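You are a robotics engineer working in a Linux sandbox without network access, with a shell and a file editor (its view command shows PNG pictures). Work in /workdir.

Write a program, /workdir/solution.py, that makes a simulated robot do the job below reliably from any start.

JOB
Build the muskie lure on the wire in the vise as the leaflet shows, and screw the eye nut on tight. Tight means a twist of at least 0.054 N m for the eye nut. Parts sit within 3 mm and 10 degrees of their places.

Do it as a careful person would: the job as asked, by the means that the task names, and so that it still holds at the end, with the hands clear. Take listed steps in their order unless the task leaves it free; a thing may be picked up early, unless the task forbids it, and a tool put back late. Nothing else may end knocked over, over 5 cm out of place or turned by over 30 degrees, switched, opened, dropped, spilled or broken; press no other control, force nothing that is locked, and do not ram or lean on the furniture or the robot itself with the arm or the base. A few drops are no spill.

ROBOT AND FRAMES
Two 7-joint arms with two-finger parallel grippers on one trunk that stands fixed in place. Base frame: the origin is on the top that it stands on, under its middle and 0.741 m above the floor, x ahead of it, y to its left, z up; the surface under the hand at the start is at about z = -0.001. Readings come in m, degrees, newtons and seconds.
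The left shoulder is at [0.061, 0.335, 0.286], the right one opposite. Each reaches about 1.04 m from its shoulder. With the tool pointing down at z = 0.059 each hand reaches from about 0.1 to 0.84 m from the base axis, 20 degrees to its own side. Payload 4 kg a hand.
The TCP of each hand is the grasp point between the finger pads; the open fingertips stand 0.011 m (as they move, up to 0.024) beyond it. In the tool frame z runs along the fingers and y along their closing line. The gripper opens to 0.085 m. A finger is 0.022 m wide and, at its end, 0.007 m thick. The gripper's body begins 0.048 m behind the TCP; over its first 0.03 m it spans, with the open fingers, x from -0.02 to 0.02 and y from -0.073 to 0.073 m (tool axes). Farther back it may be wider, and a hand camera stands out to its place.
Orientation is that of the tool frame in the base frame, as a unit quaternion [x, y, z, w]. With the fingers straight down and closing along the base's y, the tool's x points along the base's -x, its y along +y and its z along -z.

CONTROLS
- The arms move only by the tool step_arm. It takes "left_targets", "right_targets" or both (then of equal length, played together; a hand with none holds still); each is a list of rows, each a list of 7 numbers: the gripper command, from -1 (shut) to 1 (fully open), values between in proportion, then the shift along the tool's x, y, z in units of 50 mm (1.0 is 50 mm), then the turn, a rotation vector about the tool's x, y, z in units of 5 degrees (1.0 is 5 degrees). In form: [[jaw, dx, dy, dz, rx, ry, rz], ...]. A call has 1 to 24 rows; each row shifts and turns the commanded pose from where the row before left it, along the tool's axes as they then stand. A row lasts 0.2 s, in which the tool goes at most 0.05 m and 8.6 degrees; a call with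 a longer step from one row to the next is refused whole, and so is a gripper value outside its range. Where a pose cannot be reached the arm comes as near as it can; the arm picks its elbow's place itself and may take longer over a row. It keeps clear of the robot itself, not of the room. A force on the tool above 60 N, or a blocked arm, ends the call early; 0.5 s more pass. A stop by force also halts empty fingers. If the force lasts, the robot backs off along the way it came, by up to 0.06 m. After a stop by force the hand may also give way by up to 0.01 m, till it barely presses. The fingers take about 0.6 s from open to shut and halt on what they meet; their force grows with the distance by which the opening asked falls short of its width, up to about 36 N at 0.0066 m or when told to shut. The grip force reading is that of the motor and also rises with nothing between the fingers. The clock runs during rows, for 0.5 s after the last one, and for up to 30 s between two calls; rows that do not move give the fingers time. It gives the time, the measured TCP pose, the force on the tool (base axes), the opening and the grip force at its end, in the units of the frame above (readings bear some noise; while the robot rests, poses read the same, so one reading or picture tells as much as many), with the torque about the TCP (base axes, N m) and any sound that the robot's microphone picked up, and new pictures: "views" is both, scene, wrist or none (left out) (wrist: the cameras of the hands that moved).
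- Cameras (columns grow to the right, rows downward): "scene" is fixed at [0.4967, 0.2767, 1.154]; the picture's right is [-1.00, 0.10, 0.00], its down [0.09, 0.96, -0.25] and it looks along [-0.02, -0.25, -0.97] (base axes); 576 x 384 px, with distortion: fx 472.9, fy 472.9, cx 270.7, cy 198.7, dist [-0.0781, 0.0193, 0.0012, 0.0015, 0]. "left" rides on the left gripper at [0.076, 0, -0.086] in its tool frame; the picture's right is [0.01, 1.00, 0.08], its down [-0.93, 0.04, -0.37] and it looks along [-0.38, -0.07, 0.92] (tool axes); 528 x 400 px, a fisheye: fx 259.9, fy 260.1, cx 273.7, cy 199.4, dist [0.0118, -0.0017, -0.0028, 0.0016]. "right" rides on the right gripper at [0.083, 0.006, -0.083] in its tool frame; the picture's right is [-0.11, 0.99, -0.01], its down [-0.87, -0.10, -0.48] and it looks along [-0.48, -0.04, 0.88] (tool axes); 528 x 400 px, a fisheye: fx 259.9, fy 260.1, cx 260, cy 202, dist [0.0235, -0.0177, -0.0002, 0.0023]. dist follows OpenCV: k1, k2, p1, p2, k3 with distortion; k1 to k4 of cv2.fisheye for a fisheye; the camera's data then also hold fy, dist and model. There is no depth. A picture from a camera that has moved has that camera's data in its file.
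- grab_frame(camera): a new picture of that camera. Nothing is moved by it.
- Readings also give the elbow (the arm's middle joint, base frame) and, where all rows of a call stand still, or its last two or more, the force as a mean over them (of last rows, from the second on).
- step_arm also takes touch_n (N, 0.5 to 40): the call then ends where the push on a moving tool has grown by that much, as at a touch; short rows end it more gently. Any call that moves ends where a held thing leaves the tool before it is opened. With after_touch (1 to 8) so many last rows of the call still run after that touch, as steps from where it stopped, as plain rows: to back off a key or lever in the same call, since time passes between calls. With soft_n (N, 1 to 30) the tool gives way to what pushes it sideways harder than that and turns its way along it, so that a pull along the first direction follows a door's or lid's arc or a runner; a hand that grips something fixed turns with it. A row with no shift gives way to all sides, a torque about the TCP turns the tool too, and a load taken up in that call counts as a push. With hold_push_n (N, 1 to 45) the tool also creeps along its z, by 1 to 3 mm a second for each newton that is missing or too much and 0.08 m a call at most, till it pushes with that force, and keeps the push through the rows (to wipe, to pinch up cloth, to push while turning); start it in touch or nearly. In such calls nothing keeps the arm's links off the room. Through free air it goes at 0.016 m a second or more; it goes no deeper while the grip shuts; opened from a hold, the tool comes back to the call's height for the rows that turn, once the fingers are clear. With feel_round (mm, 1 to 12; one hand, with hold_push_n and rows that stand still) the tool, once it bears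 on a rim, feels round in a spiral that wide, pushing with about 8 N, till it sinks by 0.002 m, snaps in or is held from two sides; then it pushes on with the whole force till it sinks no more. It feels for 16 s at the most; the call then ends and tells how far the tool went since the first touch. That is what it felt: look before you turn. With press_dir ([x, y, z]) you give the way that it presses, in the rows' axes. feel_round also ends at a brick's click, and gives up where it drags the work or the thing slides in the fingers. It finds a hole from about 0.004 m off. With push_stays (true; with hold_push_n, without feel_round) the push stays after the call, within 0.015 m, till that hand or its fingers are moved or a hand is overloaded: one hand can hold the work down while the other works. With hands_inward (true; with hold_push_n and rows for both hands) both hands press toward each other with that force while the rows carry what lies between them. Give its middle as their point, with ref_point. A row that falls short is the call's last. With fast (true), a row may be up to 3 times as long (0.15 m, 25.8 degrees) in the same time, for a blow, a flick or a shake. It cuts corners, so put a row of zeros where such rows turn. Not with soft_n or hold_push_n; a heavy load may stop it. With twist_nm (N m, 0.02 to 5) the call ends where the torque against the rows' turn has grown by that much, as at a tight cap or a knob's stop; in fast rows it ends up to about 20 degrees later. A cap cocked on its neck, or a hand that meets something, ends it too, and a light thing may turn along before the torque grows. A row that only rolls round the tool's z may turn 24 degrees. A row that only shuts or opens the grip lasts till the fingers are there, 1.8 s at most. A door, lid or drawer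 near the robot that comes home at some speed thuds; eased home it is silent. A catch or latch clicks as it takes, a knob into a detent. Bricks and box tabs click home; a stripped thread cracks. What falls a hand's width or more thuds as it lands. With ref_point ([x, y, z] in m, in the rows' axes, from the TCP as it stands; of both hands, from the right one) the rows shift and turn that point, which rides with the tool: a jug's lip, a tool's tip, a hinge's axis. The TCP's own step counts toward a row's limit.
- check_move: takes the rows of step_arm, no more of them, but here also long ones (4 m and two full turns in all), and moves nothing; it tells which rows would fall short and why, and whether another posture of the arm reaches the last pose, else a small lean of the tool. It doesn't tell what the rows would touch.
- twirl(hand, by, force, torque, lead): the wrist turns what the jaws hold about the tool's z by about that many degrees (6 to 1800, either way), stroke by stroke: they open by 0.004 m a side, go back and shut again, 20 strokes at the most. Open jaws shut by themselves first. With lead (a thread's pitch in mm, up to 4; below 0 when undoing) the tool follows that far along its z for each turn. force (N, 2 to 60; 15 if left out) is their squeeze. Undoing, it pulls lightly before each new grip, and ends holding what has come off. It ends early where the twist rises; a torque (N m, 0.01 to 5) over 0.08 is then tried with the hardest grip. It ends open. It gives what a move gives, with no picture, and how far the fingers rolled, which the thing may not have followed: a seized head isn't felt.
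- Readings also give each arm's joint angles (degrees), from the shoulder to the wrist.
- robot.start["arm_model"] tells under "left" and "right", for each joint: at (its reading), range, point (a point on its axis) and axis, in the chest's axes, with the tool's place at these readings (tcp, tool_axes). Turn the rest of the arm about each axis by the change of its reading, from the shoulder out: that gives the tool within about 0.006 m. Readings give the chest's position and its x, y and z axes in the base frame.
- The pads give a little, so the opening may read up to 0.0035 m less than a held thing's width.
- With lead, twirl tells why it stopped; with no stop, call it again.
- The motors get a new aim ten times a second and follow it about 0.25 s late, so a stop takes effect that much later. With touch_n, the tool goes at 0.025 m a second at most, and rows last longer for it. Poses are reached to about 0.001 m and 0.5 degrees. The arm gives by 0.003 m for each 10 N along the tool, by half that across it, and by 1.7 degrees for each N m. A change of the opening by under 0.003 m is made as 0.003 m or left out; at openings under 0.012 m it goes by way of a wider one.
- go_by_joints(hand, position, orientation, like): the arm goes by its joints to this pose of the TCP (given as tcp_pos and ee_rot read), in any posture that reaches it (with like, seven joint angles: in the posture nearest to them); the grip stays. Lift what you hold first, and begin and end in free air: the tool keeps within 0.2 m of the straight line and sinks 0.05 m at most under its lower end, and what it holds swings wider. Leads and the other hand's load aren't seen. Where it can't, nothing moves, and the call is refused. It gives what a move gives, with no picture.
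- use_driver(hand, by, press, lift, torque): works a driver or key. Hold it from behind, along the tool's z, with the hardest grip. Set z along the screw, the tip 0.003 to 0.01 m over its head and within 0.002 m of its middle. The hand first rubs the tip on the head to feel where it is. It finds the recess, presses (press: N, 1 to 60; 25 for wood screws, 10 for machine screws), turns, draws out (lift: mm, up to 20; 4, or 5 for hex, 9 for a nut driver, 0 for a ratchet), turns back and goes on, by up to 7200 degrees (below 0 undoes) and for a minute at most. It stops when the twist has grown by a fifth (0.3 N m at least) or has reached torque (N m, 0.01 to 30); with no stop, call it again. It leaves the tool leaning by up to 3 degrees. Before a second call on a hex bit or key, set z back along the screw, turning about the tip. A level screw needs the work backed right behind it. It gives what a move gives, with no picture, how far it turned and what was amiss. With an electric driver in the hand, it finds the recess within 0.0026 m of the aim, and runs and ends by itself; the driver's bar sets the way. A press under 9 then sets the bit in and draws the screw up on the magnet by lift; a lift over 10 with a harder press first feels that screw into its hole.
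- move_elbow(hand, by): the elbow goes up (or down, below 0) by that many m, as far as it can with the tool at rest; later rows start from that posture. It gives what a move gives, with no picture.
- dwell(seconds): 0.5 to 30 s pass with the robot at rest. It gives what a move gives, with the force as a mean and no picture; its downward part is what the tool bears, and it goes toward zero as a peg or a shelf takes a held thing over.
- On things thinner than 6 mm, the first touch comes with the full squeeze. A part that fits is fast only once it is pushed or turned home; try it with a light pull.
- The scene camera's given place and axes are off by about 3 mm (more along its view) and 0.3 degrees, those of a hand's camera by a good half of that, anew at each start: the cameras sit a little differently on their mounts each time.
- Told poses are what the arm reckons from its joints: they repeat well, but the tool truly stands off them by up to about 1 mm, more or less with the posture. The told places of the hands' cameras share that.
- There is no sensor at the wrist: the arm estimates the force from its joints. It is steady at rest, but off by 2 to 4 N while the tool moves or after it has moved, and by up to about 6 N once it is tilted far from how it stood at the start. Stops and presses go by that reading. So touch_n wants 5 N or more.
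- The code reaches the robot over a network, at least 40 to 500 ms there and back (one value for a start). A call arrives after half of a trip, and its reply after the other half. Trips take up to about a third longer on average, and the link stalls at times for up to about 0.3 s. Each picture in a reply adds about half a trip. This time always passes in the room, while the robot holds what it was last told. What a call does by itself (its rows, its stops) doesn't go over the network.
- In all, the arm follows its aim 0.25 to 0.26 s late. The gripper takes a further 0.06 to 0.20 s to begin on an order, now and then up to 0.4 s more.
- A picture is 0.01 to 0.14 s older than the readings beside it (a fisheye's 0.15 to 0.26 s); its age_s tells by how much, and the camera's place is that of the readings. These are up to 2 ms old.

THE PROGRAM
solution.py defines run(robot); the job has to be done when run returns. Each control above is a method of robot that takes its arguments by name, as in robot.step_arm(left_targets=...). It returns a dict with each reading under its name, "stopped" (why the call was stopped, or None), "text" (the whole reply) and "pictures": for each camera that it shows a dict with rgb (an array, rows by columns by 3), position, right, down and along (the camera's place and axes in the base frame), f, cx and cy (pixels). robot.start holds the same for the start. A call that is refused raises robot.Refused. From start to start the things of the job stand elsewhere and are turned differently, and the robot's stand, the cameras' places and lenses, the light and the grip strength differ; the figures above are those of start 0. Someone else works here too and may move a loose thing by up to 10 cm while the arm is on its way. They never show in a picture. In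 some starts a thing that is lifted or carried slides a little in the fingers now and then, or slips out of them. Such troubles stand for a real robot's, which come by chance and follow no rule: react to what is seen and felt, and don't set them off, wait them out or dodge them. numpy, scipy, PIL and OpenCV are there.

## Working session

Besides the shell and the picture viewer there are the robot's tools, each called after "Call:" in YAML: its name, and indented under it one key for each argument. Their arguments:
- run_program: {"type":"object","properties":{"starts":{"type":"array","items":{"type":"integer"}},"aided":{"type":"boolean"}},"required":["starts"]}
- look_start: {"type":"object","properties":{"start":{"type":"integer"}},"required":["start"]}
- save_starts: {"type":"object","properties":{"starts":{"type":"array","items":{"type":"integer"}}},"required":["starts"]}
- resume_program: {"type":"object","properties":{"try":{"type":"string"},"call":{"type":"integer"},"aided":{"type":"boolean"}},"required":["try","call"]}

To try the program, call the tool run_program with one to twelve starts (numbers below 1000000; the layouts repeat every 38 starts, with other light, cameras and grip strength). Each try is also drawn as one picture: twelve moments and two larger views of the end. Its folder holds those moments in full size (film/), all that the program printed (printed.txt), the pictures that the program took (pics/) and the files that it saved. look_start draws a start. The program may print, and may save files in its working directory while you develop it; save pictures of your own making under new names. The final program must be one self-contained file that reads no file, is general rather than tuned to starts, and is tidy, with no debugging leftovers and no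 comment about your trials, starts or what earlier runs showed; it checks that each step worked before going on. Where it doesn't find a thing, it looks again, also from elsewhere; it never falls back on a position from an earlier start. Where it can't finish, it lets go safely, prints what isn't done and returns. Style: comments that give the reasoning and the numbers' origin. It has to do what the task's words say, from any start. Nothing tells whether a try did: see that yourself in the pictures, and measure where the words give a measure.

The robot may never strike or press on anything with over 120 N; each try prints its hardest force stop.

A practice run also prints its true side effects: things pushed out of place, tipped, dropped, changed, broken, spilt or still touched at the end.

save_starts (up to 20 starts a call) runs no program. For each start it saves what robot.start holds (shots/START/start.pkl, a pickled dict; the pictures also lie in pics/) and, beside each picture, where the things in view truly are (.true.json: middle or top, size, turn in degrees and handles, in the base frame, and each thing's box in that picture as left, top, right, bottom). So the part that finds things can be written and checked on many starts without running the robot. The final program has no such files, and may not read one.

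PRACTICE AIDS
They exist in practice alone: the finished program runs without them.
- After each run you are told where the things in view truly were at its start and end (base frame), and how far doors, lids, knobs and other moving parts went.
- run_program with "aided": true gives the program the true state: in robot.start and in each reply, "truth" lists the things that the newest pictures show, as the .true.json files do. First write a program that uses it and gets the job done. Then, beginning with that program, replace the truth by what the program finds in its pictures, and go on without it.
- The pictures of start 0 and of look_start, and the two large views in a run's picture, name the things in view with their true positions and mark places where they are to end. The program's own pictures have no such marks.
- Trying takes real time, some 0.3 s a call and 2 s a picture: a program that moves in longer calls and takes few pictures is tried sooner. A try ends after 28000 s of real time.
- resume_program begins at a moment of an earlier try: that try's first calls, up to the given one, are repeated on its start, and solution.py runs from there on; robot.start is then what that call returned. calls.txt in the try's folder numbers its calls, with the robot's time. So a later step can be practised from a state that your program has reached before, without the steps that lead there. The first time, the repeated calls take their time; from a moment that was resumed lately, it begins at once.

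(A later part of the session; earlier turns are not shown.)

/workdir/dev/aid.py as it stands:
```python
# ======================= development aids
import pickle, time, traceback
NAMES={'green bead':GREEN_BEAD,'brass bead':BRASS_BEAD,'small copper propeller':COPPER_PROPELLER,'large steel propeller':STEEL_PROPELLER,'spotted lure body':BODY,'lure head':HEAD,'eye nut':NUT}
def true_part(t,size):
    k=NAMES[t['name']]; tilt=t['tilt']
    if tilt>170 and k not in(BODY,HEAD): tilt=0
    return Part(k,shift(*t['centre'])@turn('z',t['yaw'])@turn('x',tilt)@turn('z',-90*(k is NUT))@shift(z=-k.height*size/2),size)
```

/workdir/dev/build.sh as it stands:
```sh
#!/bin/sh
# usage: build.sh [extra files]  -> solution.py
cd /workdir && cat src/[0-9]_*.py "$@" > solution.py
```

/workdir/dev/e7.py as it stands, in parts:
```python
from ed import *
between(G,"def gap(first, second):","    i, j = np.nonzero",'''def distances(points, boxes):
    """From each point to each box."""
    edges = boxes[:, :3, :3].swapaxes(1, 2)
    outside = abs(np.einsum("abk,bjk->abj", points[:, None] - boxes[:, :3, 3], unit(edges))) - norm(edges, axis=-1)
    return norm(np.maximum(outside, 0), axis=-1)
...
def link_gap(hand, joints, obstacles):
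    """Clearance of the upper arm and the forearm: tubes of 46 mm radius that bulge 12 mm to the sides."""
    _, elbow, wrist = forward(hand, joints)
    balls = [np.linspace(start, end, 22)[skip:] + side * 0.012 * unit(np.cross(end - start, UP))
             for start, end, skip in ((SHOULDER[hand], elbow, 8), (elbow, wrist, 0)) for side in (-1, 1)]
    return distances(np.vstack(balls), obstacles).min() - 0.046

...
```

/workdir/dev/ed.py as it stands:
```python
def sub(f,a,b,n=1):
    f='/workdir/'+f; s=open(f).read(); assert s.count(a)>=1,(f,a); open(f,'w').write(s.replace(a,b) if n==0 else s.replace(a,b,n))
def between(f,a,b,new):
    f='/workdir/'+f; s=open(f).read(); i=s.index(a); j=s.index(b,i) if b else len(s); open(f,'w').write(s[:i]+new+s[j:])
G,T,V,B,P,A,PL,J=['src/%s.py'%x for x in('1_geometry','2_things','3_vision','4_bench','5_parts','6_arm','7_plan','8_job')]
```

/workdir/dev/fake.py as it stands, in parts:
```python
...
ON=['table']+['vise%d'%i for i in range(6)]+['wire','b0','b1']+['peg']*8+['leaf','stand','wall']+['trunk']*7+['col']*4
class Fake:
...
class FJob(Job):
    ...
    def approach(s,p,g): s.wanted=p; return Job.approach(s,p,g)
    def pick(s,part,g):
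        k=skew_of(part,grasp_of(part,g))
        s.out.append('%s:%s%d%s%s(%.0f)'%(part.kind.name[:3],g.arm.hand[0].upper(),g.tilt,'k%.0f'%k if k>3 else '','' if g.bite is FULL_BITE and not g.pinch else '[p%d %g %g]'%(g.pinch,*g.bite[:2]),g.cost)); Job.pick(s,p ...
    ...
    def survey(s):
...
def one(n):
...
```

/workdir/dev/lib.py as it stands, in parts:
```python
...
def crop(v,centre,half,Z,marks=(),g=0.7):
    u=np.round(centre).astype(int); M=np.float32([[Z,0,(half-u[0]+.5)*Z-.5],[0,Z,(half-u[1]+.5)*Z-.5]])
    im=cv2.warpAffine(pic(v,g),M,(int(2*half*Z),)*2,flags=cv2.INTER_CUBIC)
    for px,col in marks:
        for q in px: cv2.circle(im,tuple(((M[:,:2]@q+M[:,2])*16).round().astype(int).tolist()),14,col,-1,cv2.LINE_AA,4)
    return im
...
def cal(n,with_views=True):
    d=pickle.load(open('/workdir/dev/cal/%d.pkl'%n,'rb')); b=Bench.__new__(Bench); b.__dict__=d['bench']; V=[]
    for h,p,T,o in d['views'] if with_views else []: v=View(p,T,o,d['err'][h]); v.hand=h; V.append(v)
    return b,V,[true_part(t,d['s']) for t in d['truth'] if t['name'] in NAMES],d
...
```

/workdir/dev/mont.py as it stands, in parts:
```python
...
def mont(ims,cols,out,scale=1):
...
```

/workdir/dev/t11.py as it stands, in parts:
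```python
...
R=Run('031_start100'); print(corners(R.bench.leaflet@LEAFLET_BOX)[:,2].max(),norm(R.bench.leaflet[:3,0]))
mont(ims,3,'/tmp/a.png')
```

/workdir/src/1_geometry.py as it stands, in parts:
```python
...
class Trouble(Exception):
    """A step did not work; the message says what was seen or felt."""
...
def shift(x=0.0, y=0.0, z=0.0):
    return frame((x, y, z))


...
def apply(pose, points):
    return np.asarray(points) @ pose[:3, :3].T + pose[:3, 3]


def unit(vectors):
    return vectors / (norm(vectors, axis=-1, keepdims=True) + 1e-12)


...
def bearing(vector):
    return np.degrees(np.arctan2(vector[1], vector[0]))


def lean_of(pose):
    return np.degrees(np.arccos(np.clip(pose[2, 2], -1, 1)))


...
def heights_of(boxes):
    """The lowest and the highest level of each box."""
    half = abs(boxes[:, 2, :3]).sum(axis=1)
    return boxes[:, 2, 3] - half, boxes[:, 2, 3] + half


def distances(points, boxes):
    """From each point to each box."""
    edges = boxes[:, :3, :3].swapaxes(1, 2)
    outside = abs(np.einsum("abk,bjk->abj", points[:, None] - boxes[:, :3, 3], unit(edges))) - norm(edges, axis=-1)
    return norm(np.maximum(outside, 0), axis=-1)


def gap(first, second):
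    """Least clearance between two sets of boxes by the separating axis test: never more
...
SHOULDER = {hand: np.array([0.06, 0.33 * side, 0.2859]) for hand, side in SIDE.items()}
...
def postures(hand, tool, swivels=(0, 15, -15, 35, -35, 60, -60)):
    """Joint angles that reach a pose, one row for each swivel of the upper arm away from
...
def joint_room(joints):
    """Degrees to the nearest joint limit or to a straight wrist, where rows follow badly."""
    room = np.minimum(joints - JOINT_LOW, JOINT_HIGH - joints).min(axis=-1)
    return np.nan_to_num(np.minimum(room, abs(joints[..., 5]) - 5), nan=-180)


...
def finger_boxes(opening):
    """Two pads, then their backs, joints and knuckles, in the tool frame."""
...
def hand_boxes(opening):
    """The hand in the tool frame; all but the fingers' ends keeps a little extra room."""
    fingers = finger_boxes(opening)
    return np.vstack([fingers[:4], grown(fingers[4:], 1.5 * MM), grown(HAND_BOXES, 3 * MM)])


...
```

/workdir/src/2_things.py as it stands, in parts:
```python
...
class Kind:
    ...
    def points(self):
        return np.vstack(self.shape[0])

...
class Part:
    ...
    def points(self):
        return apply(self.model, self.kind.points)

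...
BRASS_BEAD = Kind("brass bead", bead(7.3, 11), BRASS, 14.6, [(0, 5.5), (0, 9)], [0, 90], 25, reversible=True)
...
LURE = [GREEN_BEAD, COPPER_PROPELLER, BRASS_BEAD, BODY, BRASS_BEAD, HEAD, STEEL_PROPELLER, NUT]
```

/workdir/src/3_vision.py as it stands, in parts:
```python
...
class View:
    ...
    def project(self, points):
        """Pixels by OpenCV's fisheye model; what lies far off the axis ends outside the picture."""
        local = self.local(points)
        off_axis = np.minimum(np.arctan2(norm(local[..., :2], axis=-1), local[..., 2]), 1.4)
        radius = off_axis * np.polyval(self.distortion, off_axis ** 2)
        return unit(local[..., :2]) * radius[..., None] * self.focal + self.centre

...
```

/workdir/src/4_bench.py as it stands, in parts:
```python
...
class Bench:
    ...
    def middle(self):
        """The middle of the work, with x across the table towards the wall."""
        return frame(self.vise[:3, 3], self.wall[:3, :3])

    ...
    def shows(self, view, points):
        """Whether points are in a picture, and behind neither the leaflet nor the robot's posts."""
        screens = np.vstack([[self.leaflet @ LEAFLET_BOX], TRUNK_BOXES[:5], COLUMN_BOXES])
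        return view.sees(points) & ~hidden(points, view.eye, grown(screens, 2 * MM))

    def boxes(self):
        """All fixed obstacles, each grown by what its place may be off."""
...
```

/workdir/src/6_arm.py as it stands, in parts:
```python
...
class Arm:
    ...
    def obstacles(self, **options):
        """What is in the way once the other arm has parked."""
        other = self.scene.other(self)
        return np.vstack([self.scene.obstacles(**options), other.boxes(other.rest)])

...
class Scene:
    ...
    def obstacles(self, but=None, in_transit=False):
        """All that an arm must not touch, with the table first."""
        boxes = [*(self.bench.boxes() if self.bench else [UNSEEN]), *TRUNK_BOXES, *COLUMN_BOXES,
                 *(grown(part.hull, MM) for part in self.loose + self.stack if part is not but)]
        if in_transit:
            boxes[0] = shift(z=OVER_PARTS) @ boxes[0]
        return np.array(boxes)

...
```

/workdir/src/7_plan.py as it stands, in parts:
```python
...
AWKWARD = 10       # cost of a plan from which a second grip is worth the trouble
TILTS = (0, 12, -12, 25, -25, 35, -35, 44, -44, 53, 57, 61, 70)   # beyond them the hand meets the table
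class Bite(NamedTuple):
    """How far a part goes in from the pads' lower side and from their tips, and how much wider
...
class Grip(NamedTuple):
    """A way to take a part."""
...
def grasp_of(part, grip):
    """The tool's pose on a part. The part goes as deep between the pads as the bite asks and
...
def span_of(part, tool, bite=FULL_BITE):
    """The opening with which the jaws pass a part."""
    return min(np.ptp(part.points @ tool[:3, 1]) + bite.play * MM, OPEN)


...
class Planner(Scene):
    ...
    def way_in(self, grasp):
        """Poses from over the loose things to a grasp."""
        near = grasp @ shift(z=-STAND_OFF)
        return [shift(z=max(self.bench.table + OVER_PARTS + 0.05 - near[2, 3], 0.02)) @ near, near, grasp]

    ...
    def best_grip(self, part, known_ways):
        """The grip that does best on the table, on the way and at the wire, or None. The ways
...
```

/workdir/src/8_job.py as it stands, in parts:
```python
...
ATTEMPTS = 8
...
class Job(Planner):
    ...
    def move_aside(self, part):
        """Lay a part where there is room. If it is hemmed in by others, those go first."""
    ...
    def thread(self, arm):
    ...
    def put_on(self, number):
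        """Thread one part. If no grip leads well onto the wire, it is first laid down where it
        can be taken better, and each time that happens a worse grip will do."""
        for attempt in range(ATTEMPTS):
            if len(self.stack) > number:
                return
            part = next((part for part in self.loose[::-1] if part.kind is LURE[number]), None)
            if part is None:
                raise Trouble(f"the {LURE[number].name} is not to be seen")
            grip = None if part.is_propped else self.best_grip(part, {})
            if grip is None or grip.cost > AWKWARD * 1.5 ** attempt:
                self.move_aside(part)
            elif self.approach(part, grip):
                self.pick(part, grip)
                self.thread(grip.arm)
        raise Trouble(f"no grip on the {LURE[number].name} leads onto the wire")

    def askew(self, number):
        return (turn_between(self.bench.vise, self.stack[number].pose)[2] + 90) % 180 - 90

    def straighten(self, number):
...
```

```bash
cd /workdir/dev && cat > f3.py <<'EOF'
from fake import *
r=Fake(11); j=FJob(r); j.n=11; j.out=[]; r.job=j; j.survey(); p=[p for p in j.loose if p.kind is BRASS_BEAD][0]; j.loose=[p]; print(bearing(j.bench.vise[:3,0]),j.bench.size,j.bench.vise[:3,3],p.middle,apply(inv(j.bench.vise),p.middle)); out=[]
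for a in j.arms.values():
  O=a.obstacles(but=p)
  for pinch,ins,roll,h,t in itertools.product((1,),(2.5,-2.5),(0,12,-12,24,-24),range(0,360,10),(0,6,-6,12,-12,18,-18,25,-25,30,-30,35,-35)):
        b=Bite(ins,2.5,4,0,roll); g=Grip(a,h,t,pinch,b); G=shift(z=.0015)@grasp_of(p,g)
        if joint_room(postures(a.hand,G)).max()<2: continue
        H=G@np.vstack([hand_boxes(span_of(p,G,b)),finger_boxes(p.width)[:2]]); x=gap(H,O[heights_of(O)[1]>heights_of(H)[0].min()])
        if x>-.008: out.append((x,a,g,G,H,O))
for x,a,g,G,H,O in sorted(out,key=lambda o:-o[0])[:14]: print(round(x*1e3,1),a.hand,g.bite,g.heading,g.tilt,[(i,ON[k]) for i in range(len(H)) for k in range(12) if gap(H[i:i+1],O[k:k+1])<.0005],joint_room(np.array([postures(a.hand,T) for T in [*j.way_in(G),shift(z=.12)@G]])).max(1).round(),[round(gap(T@inv(G)@H,O)*1e3) for T in [*j.way_in(G),shift(z=.12)@G]])
b,V,P,d=cal(11); V=sorted((v for v in V if b.shows(v,p.middle[None])[0]),key=lambda v:norm(v.eye-p.middle))[:4]; mont([crop(v,v.project(p.middle),50,4) for v in V],4,'/tmp/a.png')
EOF
python f3.py
```

```text
-2.5243447411952147 0.996088033814312 [ 0.6696  0.1086 -0.007 ] [0.693 0.115 0.008] [0.0231 0.0074 0.015 ]
5.1 left Bite(inside=-2.5, deep=2.5, play=4, cost=0, roll=24) 180 0 [(0, 'vise0')] [35. 41. 44. 33.] [8, 8, 0, 6]
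5.1 left Bite(inside=2.5, deep=2.5, play=4, cost=0, roll=-24) 0 0 [(1, 'vise0')] [49. 54. 55. 47.] [8, 8, 0, 6]
4.7 left Bite(inside=-2.5, deep=2.5, play=4, cost=0, roll=24) 170 0 [(0, 'vise0')] [25. 31. 35. 26.] [6, 6, 0, 6]
4.7 left Bite(inside=2.5, deep=2.5, play=4, cost=0, roll=-24) 350 0 [(1, 'vise0')] [38. 45. 47. 37.] [6, 6, 0, 6]
4.7 left Bite(inside=-2.5, deep=2.5, play=4, cost=0, roll=-12) 0 -12 [] [-180.    4.   18. -180.] [24, 13, 1, 15]
2.2 left Bite(inside=2.5, deep=2.5, play=4, cost=0, roll=-24) 340 0 [(1, 'vise0')] [27. 34. 37. 27.] [4, 4, 0, 4]
2.2 left Bite(inside=-2.5, deep=2.5, play=4, cost=0, roll=24) 160 0 [(0, 'vise0')] [19. 19. 33. 19.] [4, 4, 0, 4]
1.2 left Bite(inside=-2.5, deep=2.5, play=4, cost=0, roll=-12) 0 -6 [] [28. 35. 38. 27.] [16, 5, 1, 12]
0.5 left Bite(inside=-2.5, deep=2.5, play=4, cost=0, roll=24) 190 0 [(0, 'vise0')] [44. 50. 52. 42.] [7, 7, 0, 7]
0.5 left Bite(inside=2.5, deep=2.5, play=4, cost=0, roll=-24) 10 0 [(1, 'vise0')] [55. 50. 52. 56.] [7, 7, 0, 7]
0.1 left Bite(inside=-2.5, deep=2.5, play=4, cost=0, roll=-12) 10 -6 [(11, 'wire')] [35. 42. 44. 33.] [16, 6, 0, 12]
0.1 left Bite(inside=-2.5, deep=2.5, play=4, cost=0, roll=-12) 10 -12 [(11, 'wire')] [14. 24. 29. 16.] [24, 9, 0, 16]
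-0.0 left Bite(inside=-2.5, deep=2.5, play=4, cost=0, roll=24) 150 0 [(0, 'vise0'), (1, 'vise3')] [ 4. 17. 20. 10.] [1, 1, 0, 1]
-0.0 left Bite(inside=2.5, deep=2.5, play=4, cost=0, roll=-24) 330 0 [(0, 'vise3'), (1, 'vise0')] [ 4. 17. 24. 10.] [1, 1, 0, 1]
```

View /tmp/a.png

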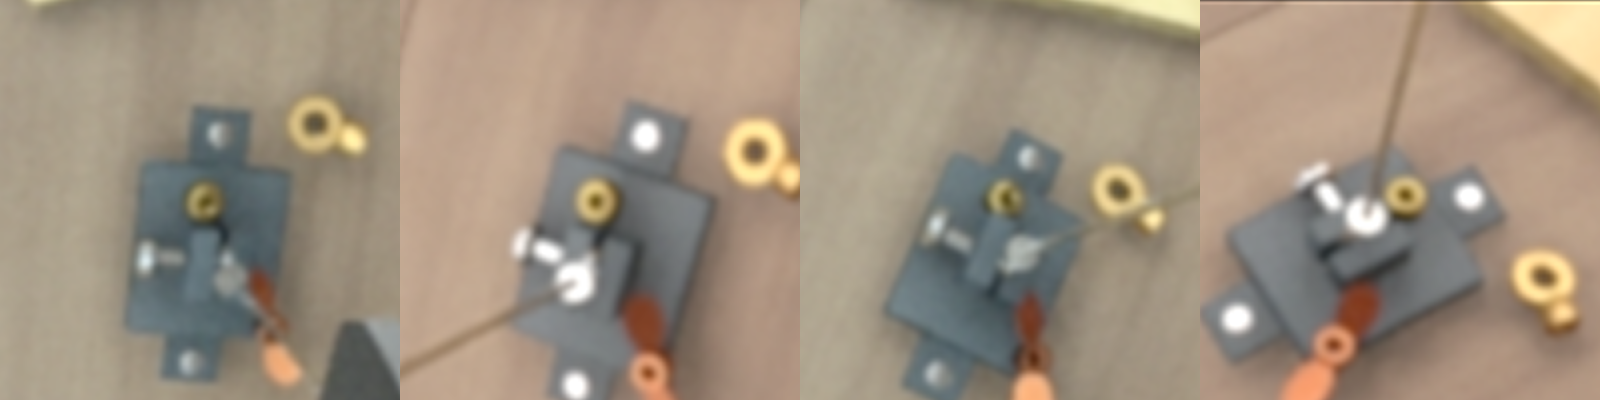

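```bash
cd /workdir/dev && cat > e10.py <<'EOF'
from ed import *
between(PL,"                grips = [grip._replace(cost=grip.cost + abs(grip.tilt - 50","                best = cheapest",'''                tilts = TILTS if bite.inside > 0 else range(-12, 13, 3)
                grips = [grip._replace(cost=grip.cost + abs(grip.tilt - 50 * (lean_of(part.pose) > 135)) / 25)
                         for grip in self.grips(part, part, pinch, bite, tilts=tilts)]
''')
EOF
python e10.py; timeout 580 python fake.py 11 13 26 32; cd ..; dev/build.sh dev/aid.py dev/rec.py; python -c "import solution"
```

```text
11 cop:L61(7)> bra:L-9k12[p1 -2.5 2.5](19)> eye:R53[p1 11 11](6)> | gre:L44(5)f50 cop:L53(7) S44 bra:L44(5) spo:L53(4) bra:L25(3) red:L35(4) ste:L25(3) S0 eye:R35(5) S-44 S0 v4 T689 cpu74 [('short', 'left', ['pick'], array([ 12.,  70.,   1.,  12., -15., 104., -15.]))]
13 | gre:R57(4) cop:L-35k30(14)> cop:L44(6) S-44 bra:L53(4) spo:R0(3) bra:L35(3) red:L-44(8) ste:L25(3) S0 eye:R0(1)> eye:R44(4) S-44 S0 v4 T666 cpu125 
26 | gre:L44(6)f50 cop:R12(1)> cop:L-44(8) S-35 bra:L44(5) spo:R-44(4) bra:R57(10)> bra:L25(3) red:R12(3) ste:R25(4) S0 eye:R25(7) S-44 S0 v4 T685 cpu136 
Still running in the background as job /tmp/bash_jobs.1000/c4253d1128d2 (pid 9735).
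```

```bash
cd /workdir/dev && sleep 5; cat /tmp/bash_jobs.1000/c4253d1128d2/stdout | tail -1 | cut -c1-300; ps aux | grep fake | head -5; cat > f4.py <<'EOF'
from fake import *
import cProfile,pstats,signal
def h(*a): raise KeyboardInterrupt
signal.signal(signal.SIGALRM,h); signal.alarm(240)
pr=cProfile.Profile(); pr.enable()
class L(list):
    def append(s,x): print(x,flush=True); list.append(s,x)
_s=FJob.survey
def sv(s): s.out=L(); _s(s)
FJob.survey=sv
try: print(one(int(sys.argv[1])))
except KeyboardInterrupt: pass
pr.disable(); pstats.Stats(pr).sort_stats('cumtime').print_stats(28)
EOF
python f4.py 32 | cut -c1-150
```

```text
26 | gre:L44(6)f50 cop:R12(1)> cop:L-44(8) S-35 bra:L44(5) spo:R-44(4) bra:R57(10)> bra:L25(3) red:R12(3) ste:R25(4) S0 eye:R25(7) S-44 S0 v4 T685 cpu136 
agent     9772  0.0  0.0   4320  2632 ?        S    17:31   0:00 grep fake
cop:R0[p0 2.5 2.5](8)
|
gre:L0(1)
gre:L57(4)
cop:R0(1)
cop:R0(1)
         205352631 function calls (205352282 primitive calls) in 239.967 seconds

   Ordered by: cumulative time
   List reduced from 405 to 28 due to restriction <28>

   ncalls  tottime  percall  cumtime  percall filename:lineno(function)
        1    0.000    0.000  240.000  240.000 /workdir/dev/fake.py:70(one)
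        2    0.002    0.001  230.071  115.035 /workdir/src/8_job.py:180(put_on)
       65    0.279    0.004  219.468    3.376 /workdir/src/7_plan.py:152(best_grip)
        4    0.000    0.000  218.868   54.717 /workdir/src/8_job.py:89(move_aside)
        4    0.000    0.000  202.683   50.671 /workdir/dev/fake.py:55(set_down)
        4    0.001    0.000  202.683   50.671 /workdir/src/8_job.py:79(set_down)
        4    0.007    0.002  201.140   50.285 /workdir/src/7_plan.py:203(plan_setting_down)
    22596    0.218    0.000  199.306    0.009 /workdir/src/7_plan.py:116(grips)
    46593    1.000    0.000  198.949    0.004 /workdir/src/7_plan.py:105(rated)
    58345    3.986    0.000  184.381    0.003 /workdir/src/6_arm.py:124(reach)
294377/294065    0.198    0.000  113.349    0.000 {built-in method builtins.min}
   178131    3.864    0.000  111.419    0.001 /workdir/src/1_geometry.py:244(link_gap)
   220853    0.413    0.000  111.001    0.001 /workdir/src/6_arm.py:141(<genexpr>)
   329262   11.259    0.000   68.043    0.000 /workdir/src/1_geometry.py:119(distances)
   562919   35.131    0.000   35.131    0.000 {built-in method numpy._core._multiarray_umath.c_einsum}
   233657   13.193    0.000   34.274    0.000 /workdir/src/1_geometry.py:175(postures)
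   151132    5.030    0.000   30.743    0.000 /workdir/src/1_geometry.py:126(gap)
     3039    0.224    0.000   27.864    0.009 /workdir/src/7_plan.py:137(ways)
  6758016   22.114    0.000   22.114    0.000 {method 'reduce' of 'numpy.ufunc' objects}
  2452944   14.867    0.000   21.649    0.000 /workdir/src/1_geometry.py:39(turn)
    94707    1.635    0.000   15.574    0.000 /workdir/src/1_geometry.py:209(finger_boxes)
  488/468    0.000    0.000   14.654    0.031 {built-in method builtins.next}
        8    0.000    0.000   14.653    1.832 /workdir/src/8_job.py:94(<genexpr>)
        4    0.008    0.002   14.653    3.663 /workdir/src/7_plan.py:125(any_grip)
```

```bash
cd /workdir/dev && cat > e11.py <<'EOF'
from ed import *
between(G,"    edges = boxes[:, :3, :3].swapaxes(1, 2)\n    outside","def gap(",'''    halves = norm(boxes[:, :3, :3], axis=1)[..., None]
    outside = abs(boxes[:, :3, :3].swapaxes(1, 2) / halves @ (points.T - boxes[:, :3, 3:])) - halves
    return norm(np.maximum(outside, 0), axis=1).T


''')
between(G,"    balls = [np.linspace",None,'''    chain = np.array([0.6 * SHOULDER[hand] + 0.4 * elbow, elbow, wrist])
    links = np.diff(chain, axis=0)
    axis = chain[:2] + np.arange(21)[:, None, None] / 20 * links
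    bulge = 0.012 * unit(links[:, (1, 0, 2)] * (1, -1, 0))
    near = obstacles[heights_of(obstacles)[1] > chain[:, 2].min() - 0.1]
    return distances(np.reshape([axis - bulge, axis + bulge], (-1, 3)), near).min() - 0.046

''')
between(J,'''can be taken better, and each time''','''    def askew(''','''can be taken better, and each time that happens a worse grip will do."""
        limit = AWKWARD
        for _ in range(ATTEMPTS):
            if len(self.stack) > number:
                return
            part = next((part for part in self.loose[::-1] if part.kind is LURE[number]), None)
            if part is None:
                raise Trouble(f"the {LURE[number].name} is not to be seen")
            grip = None if part.is_propped else self.best_grip(part, {})
            if grip is None or grip.cost > limit:
                self.move_aside(part)
                limit *= 3
            elif self.approach(part, grip):
                self.pick(part, grip)
                return self.thread(grip.arm)
        raise Trouble(f"no grip on the {LURE[number].name} leads onto the wire")

''')
sub(J,'''        limit = AWKWARD
        for _ in range(ATTEMPTS):
            if len(self.stack) > number:
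                return
''','''        if len(self.stack) > number:
            return
        limit = AWKWARD
        for _ in range(ATTEMPTS):
''')
EOF
python e11.py; nohup python fake.py > /tmp/fake_all.txt 2>&1 & cd /workdir; dev/build.sh dev/aid.py dev/rec.py; sleep 120; cat /tmp/fake_all.txt
```

```text
0 red:L61[p0 11 3](7)> | gre:R57(4) cop:R53(4) S57 bra:R44(4) spo:R0(3)f50 bra:R25(3) red:R25(3) ste:R0(3) S0 eye:R44k15(9) S-44 S53 v4 T593 cpu30 
1 eye:R-12[p1 11 3](6)> | gre:L53(6) cop:R44(7) S-35 bra:R35(6) spo:L-12(4)f50 bra:R25(3) red:R25(3) ste:R-12(4) S0 eye:R44(5) S-44 S0 v4 T618 cpu40 
2 | gre:L-44(6) cop:R44(8)f50 S-35 bra:R35(5) spo:L-44(3) bra:L25(3) red:R0(2) ste:L0(3) S0 eye:L57k15(9) S-44 S0 v4 T615 cpu31 [('short', 'right', ['thread'], array([  69.,   47.,    0.,   60.,   16.,  115., -158.]))]
3 | gre:L53(4) cop:L53(6) S53 bra:R44(4) spo:R0(3) bra:L25(3) red:L12(2) ste:L25(2) S0 eye:L44(5) S-44 S53 v4 T536 cpu28 
4 cop:R-35k60(18)> red:L-12(2)> | gre:R61(4) cop:R0(1)> cop:L35(8) S-35 bra:L44(5) spo:L0(4) bra:L12(4) red:R25(2) ste:L12(4) S0 eye:L57(4) S-44 S0 v4 T682 cpu54 
5 red:L-12[p1 11 3](6)> | gre:L57(8) cop:L44(6)f50 S53 bra:L57(4) spo:L44(3) bra:R35(3) red:R12(2) ste:L0(4) S0 eye:L-25(2)> eye:L44(3) S-44 S57 v4 T642 cpu51 
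```

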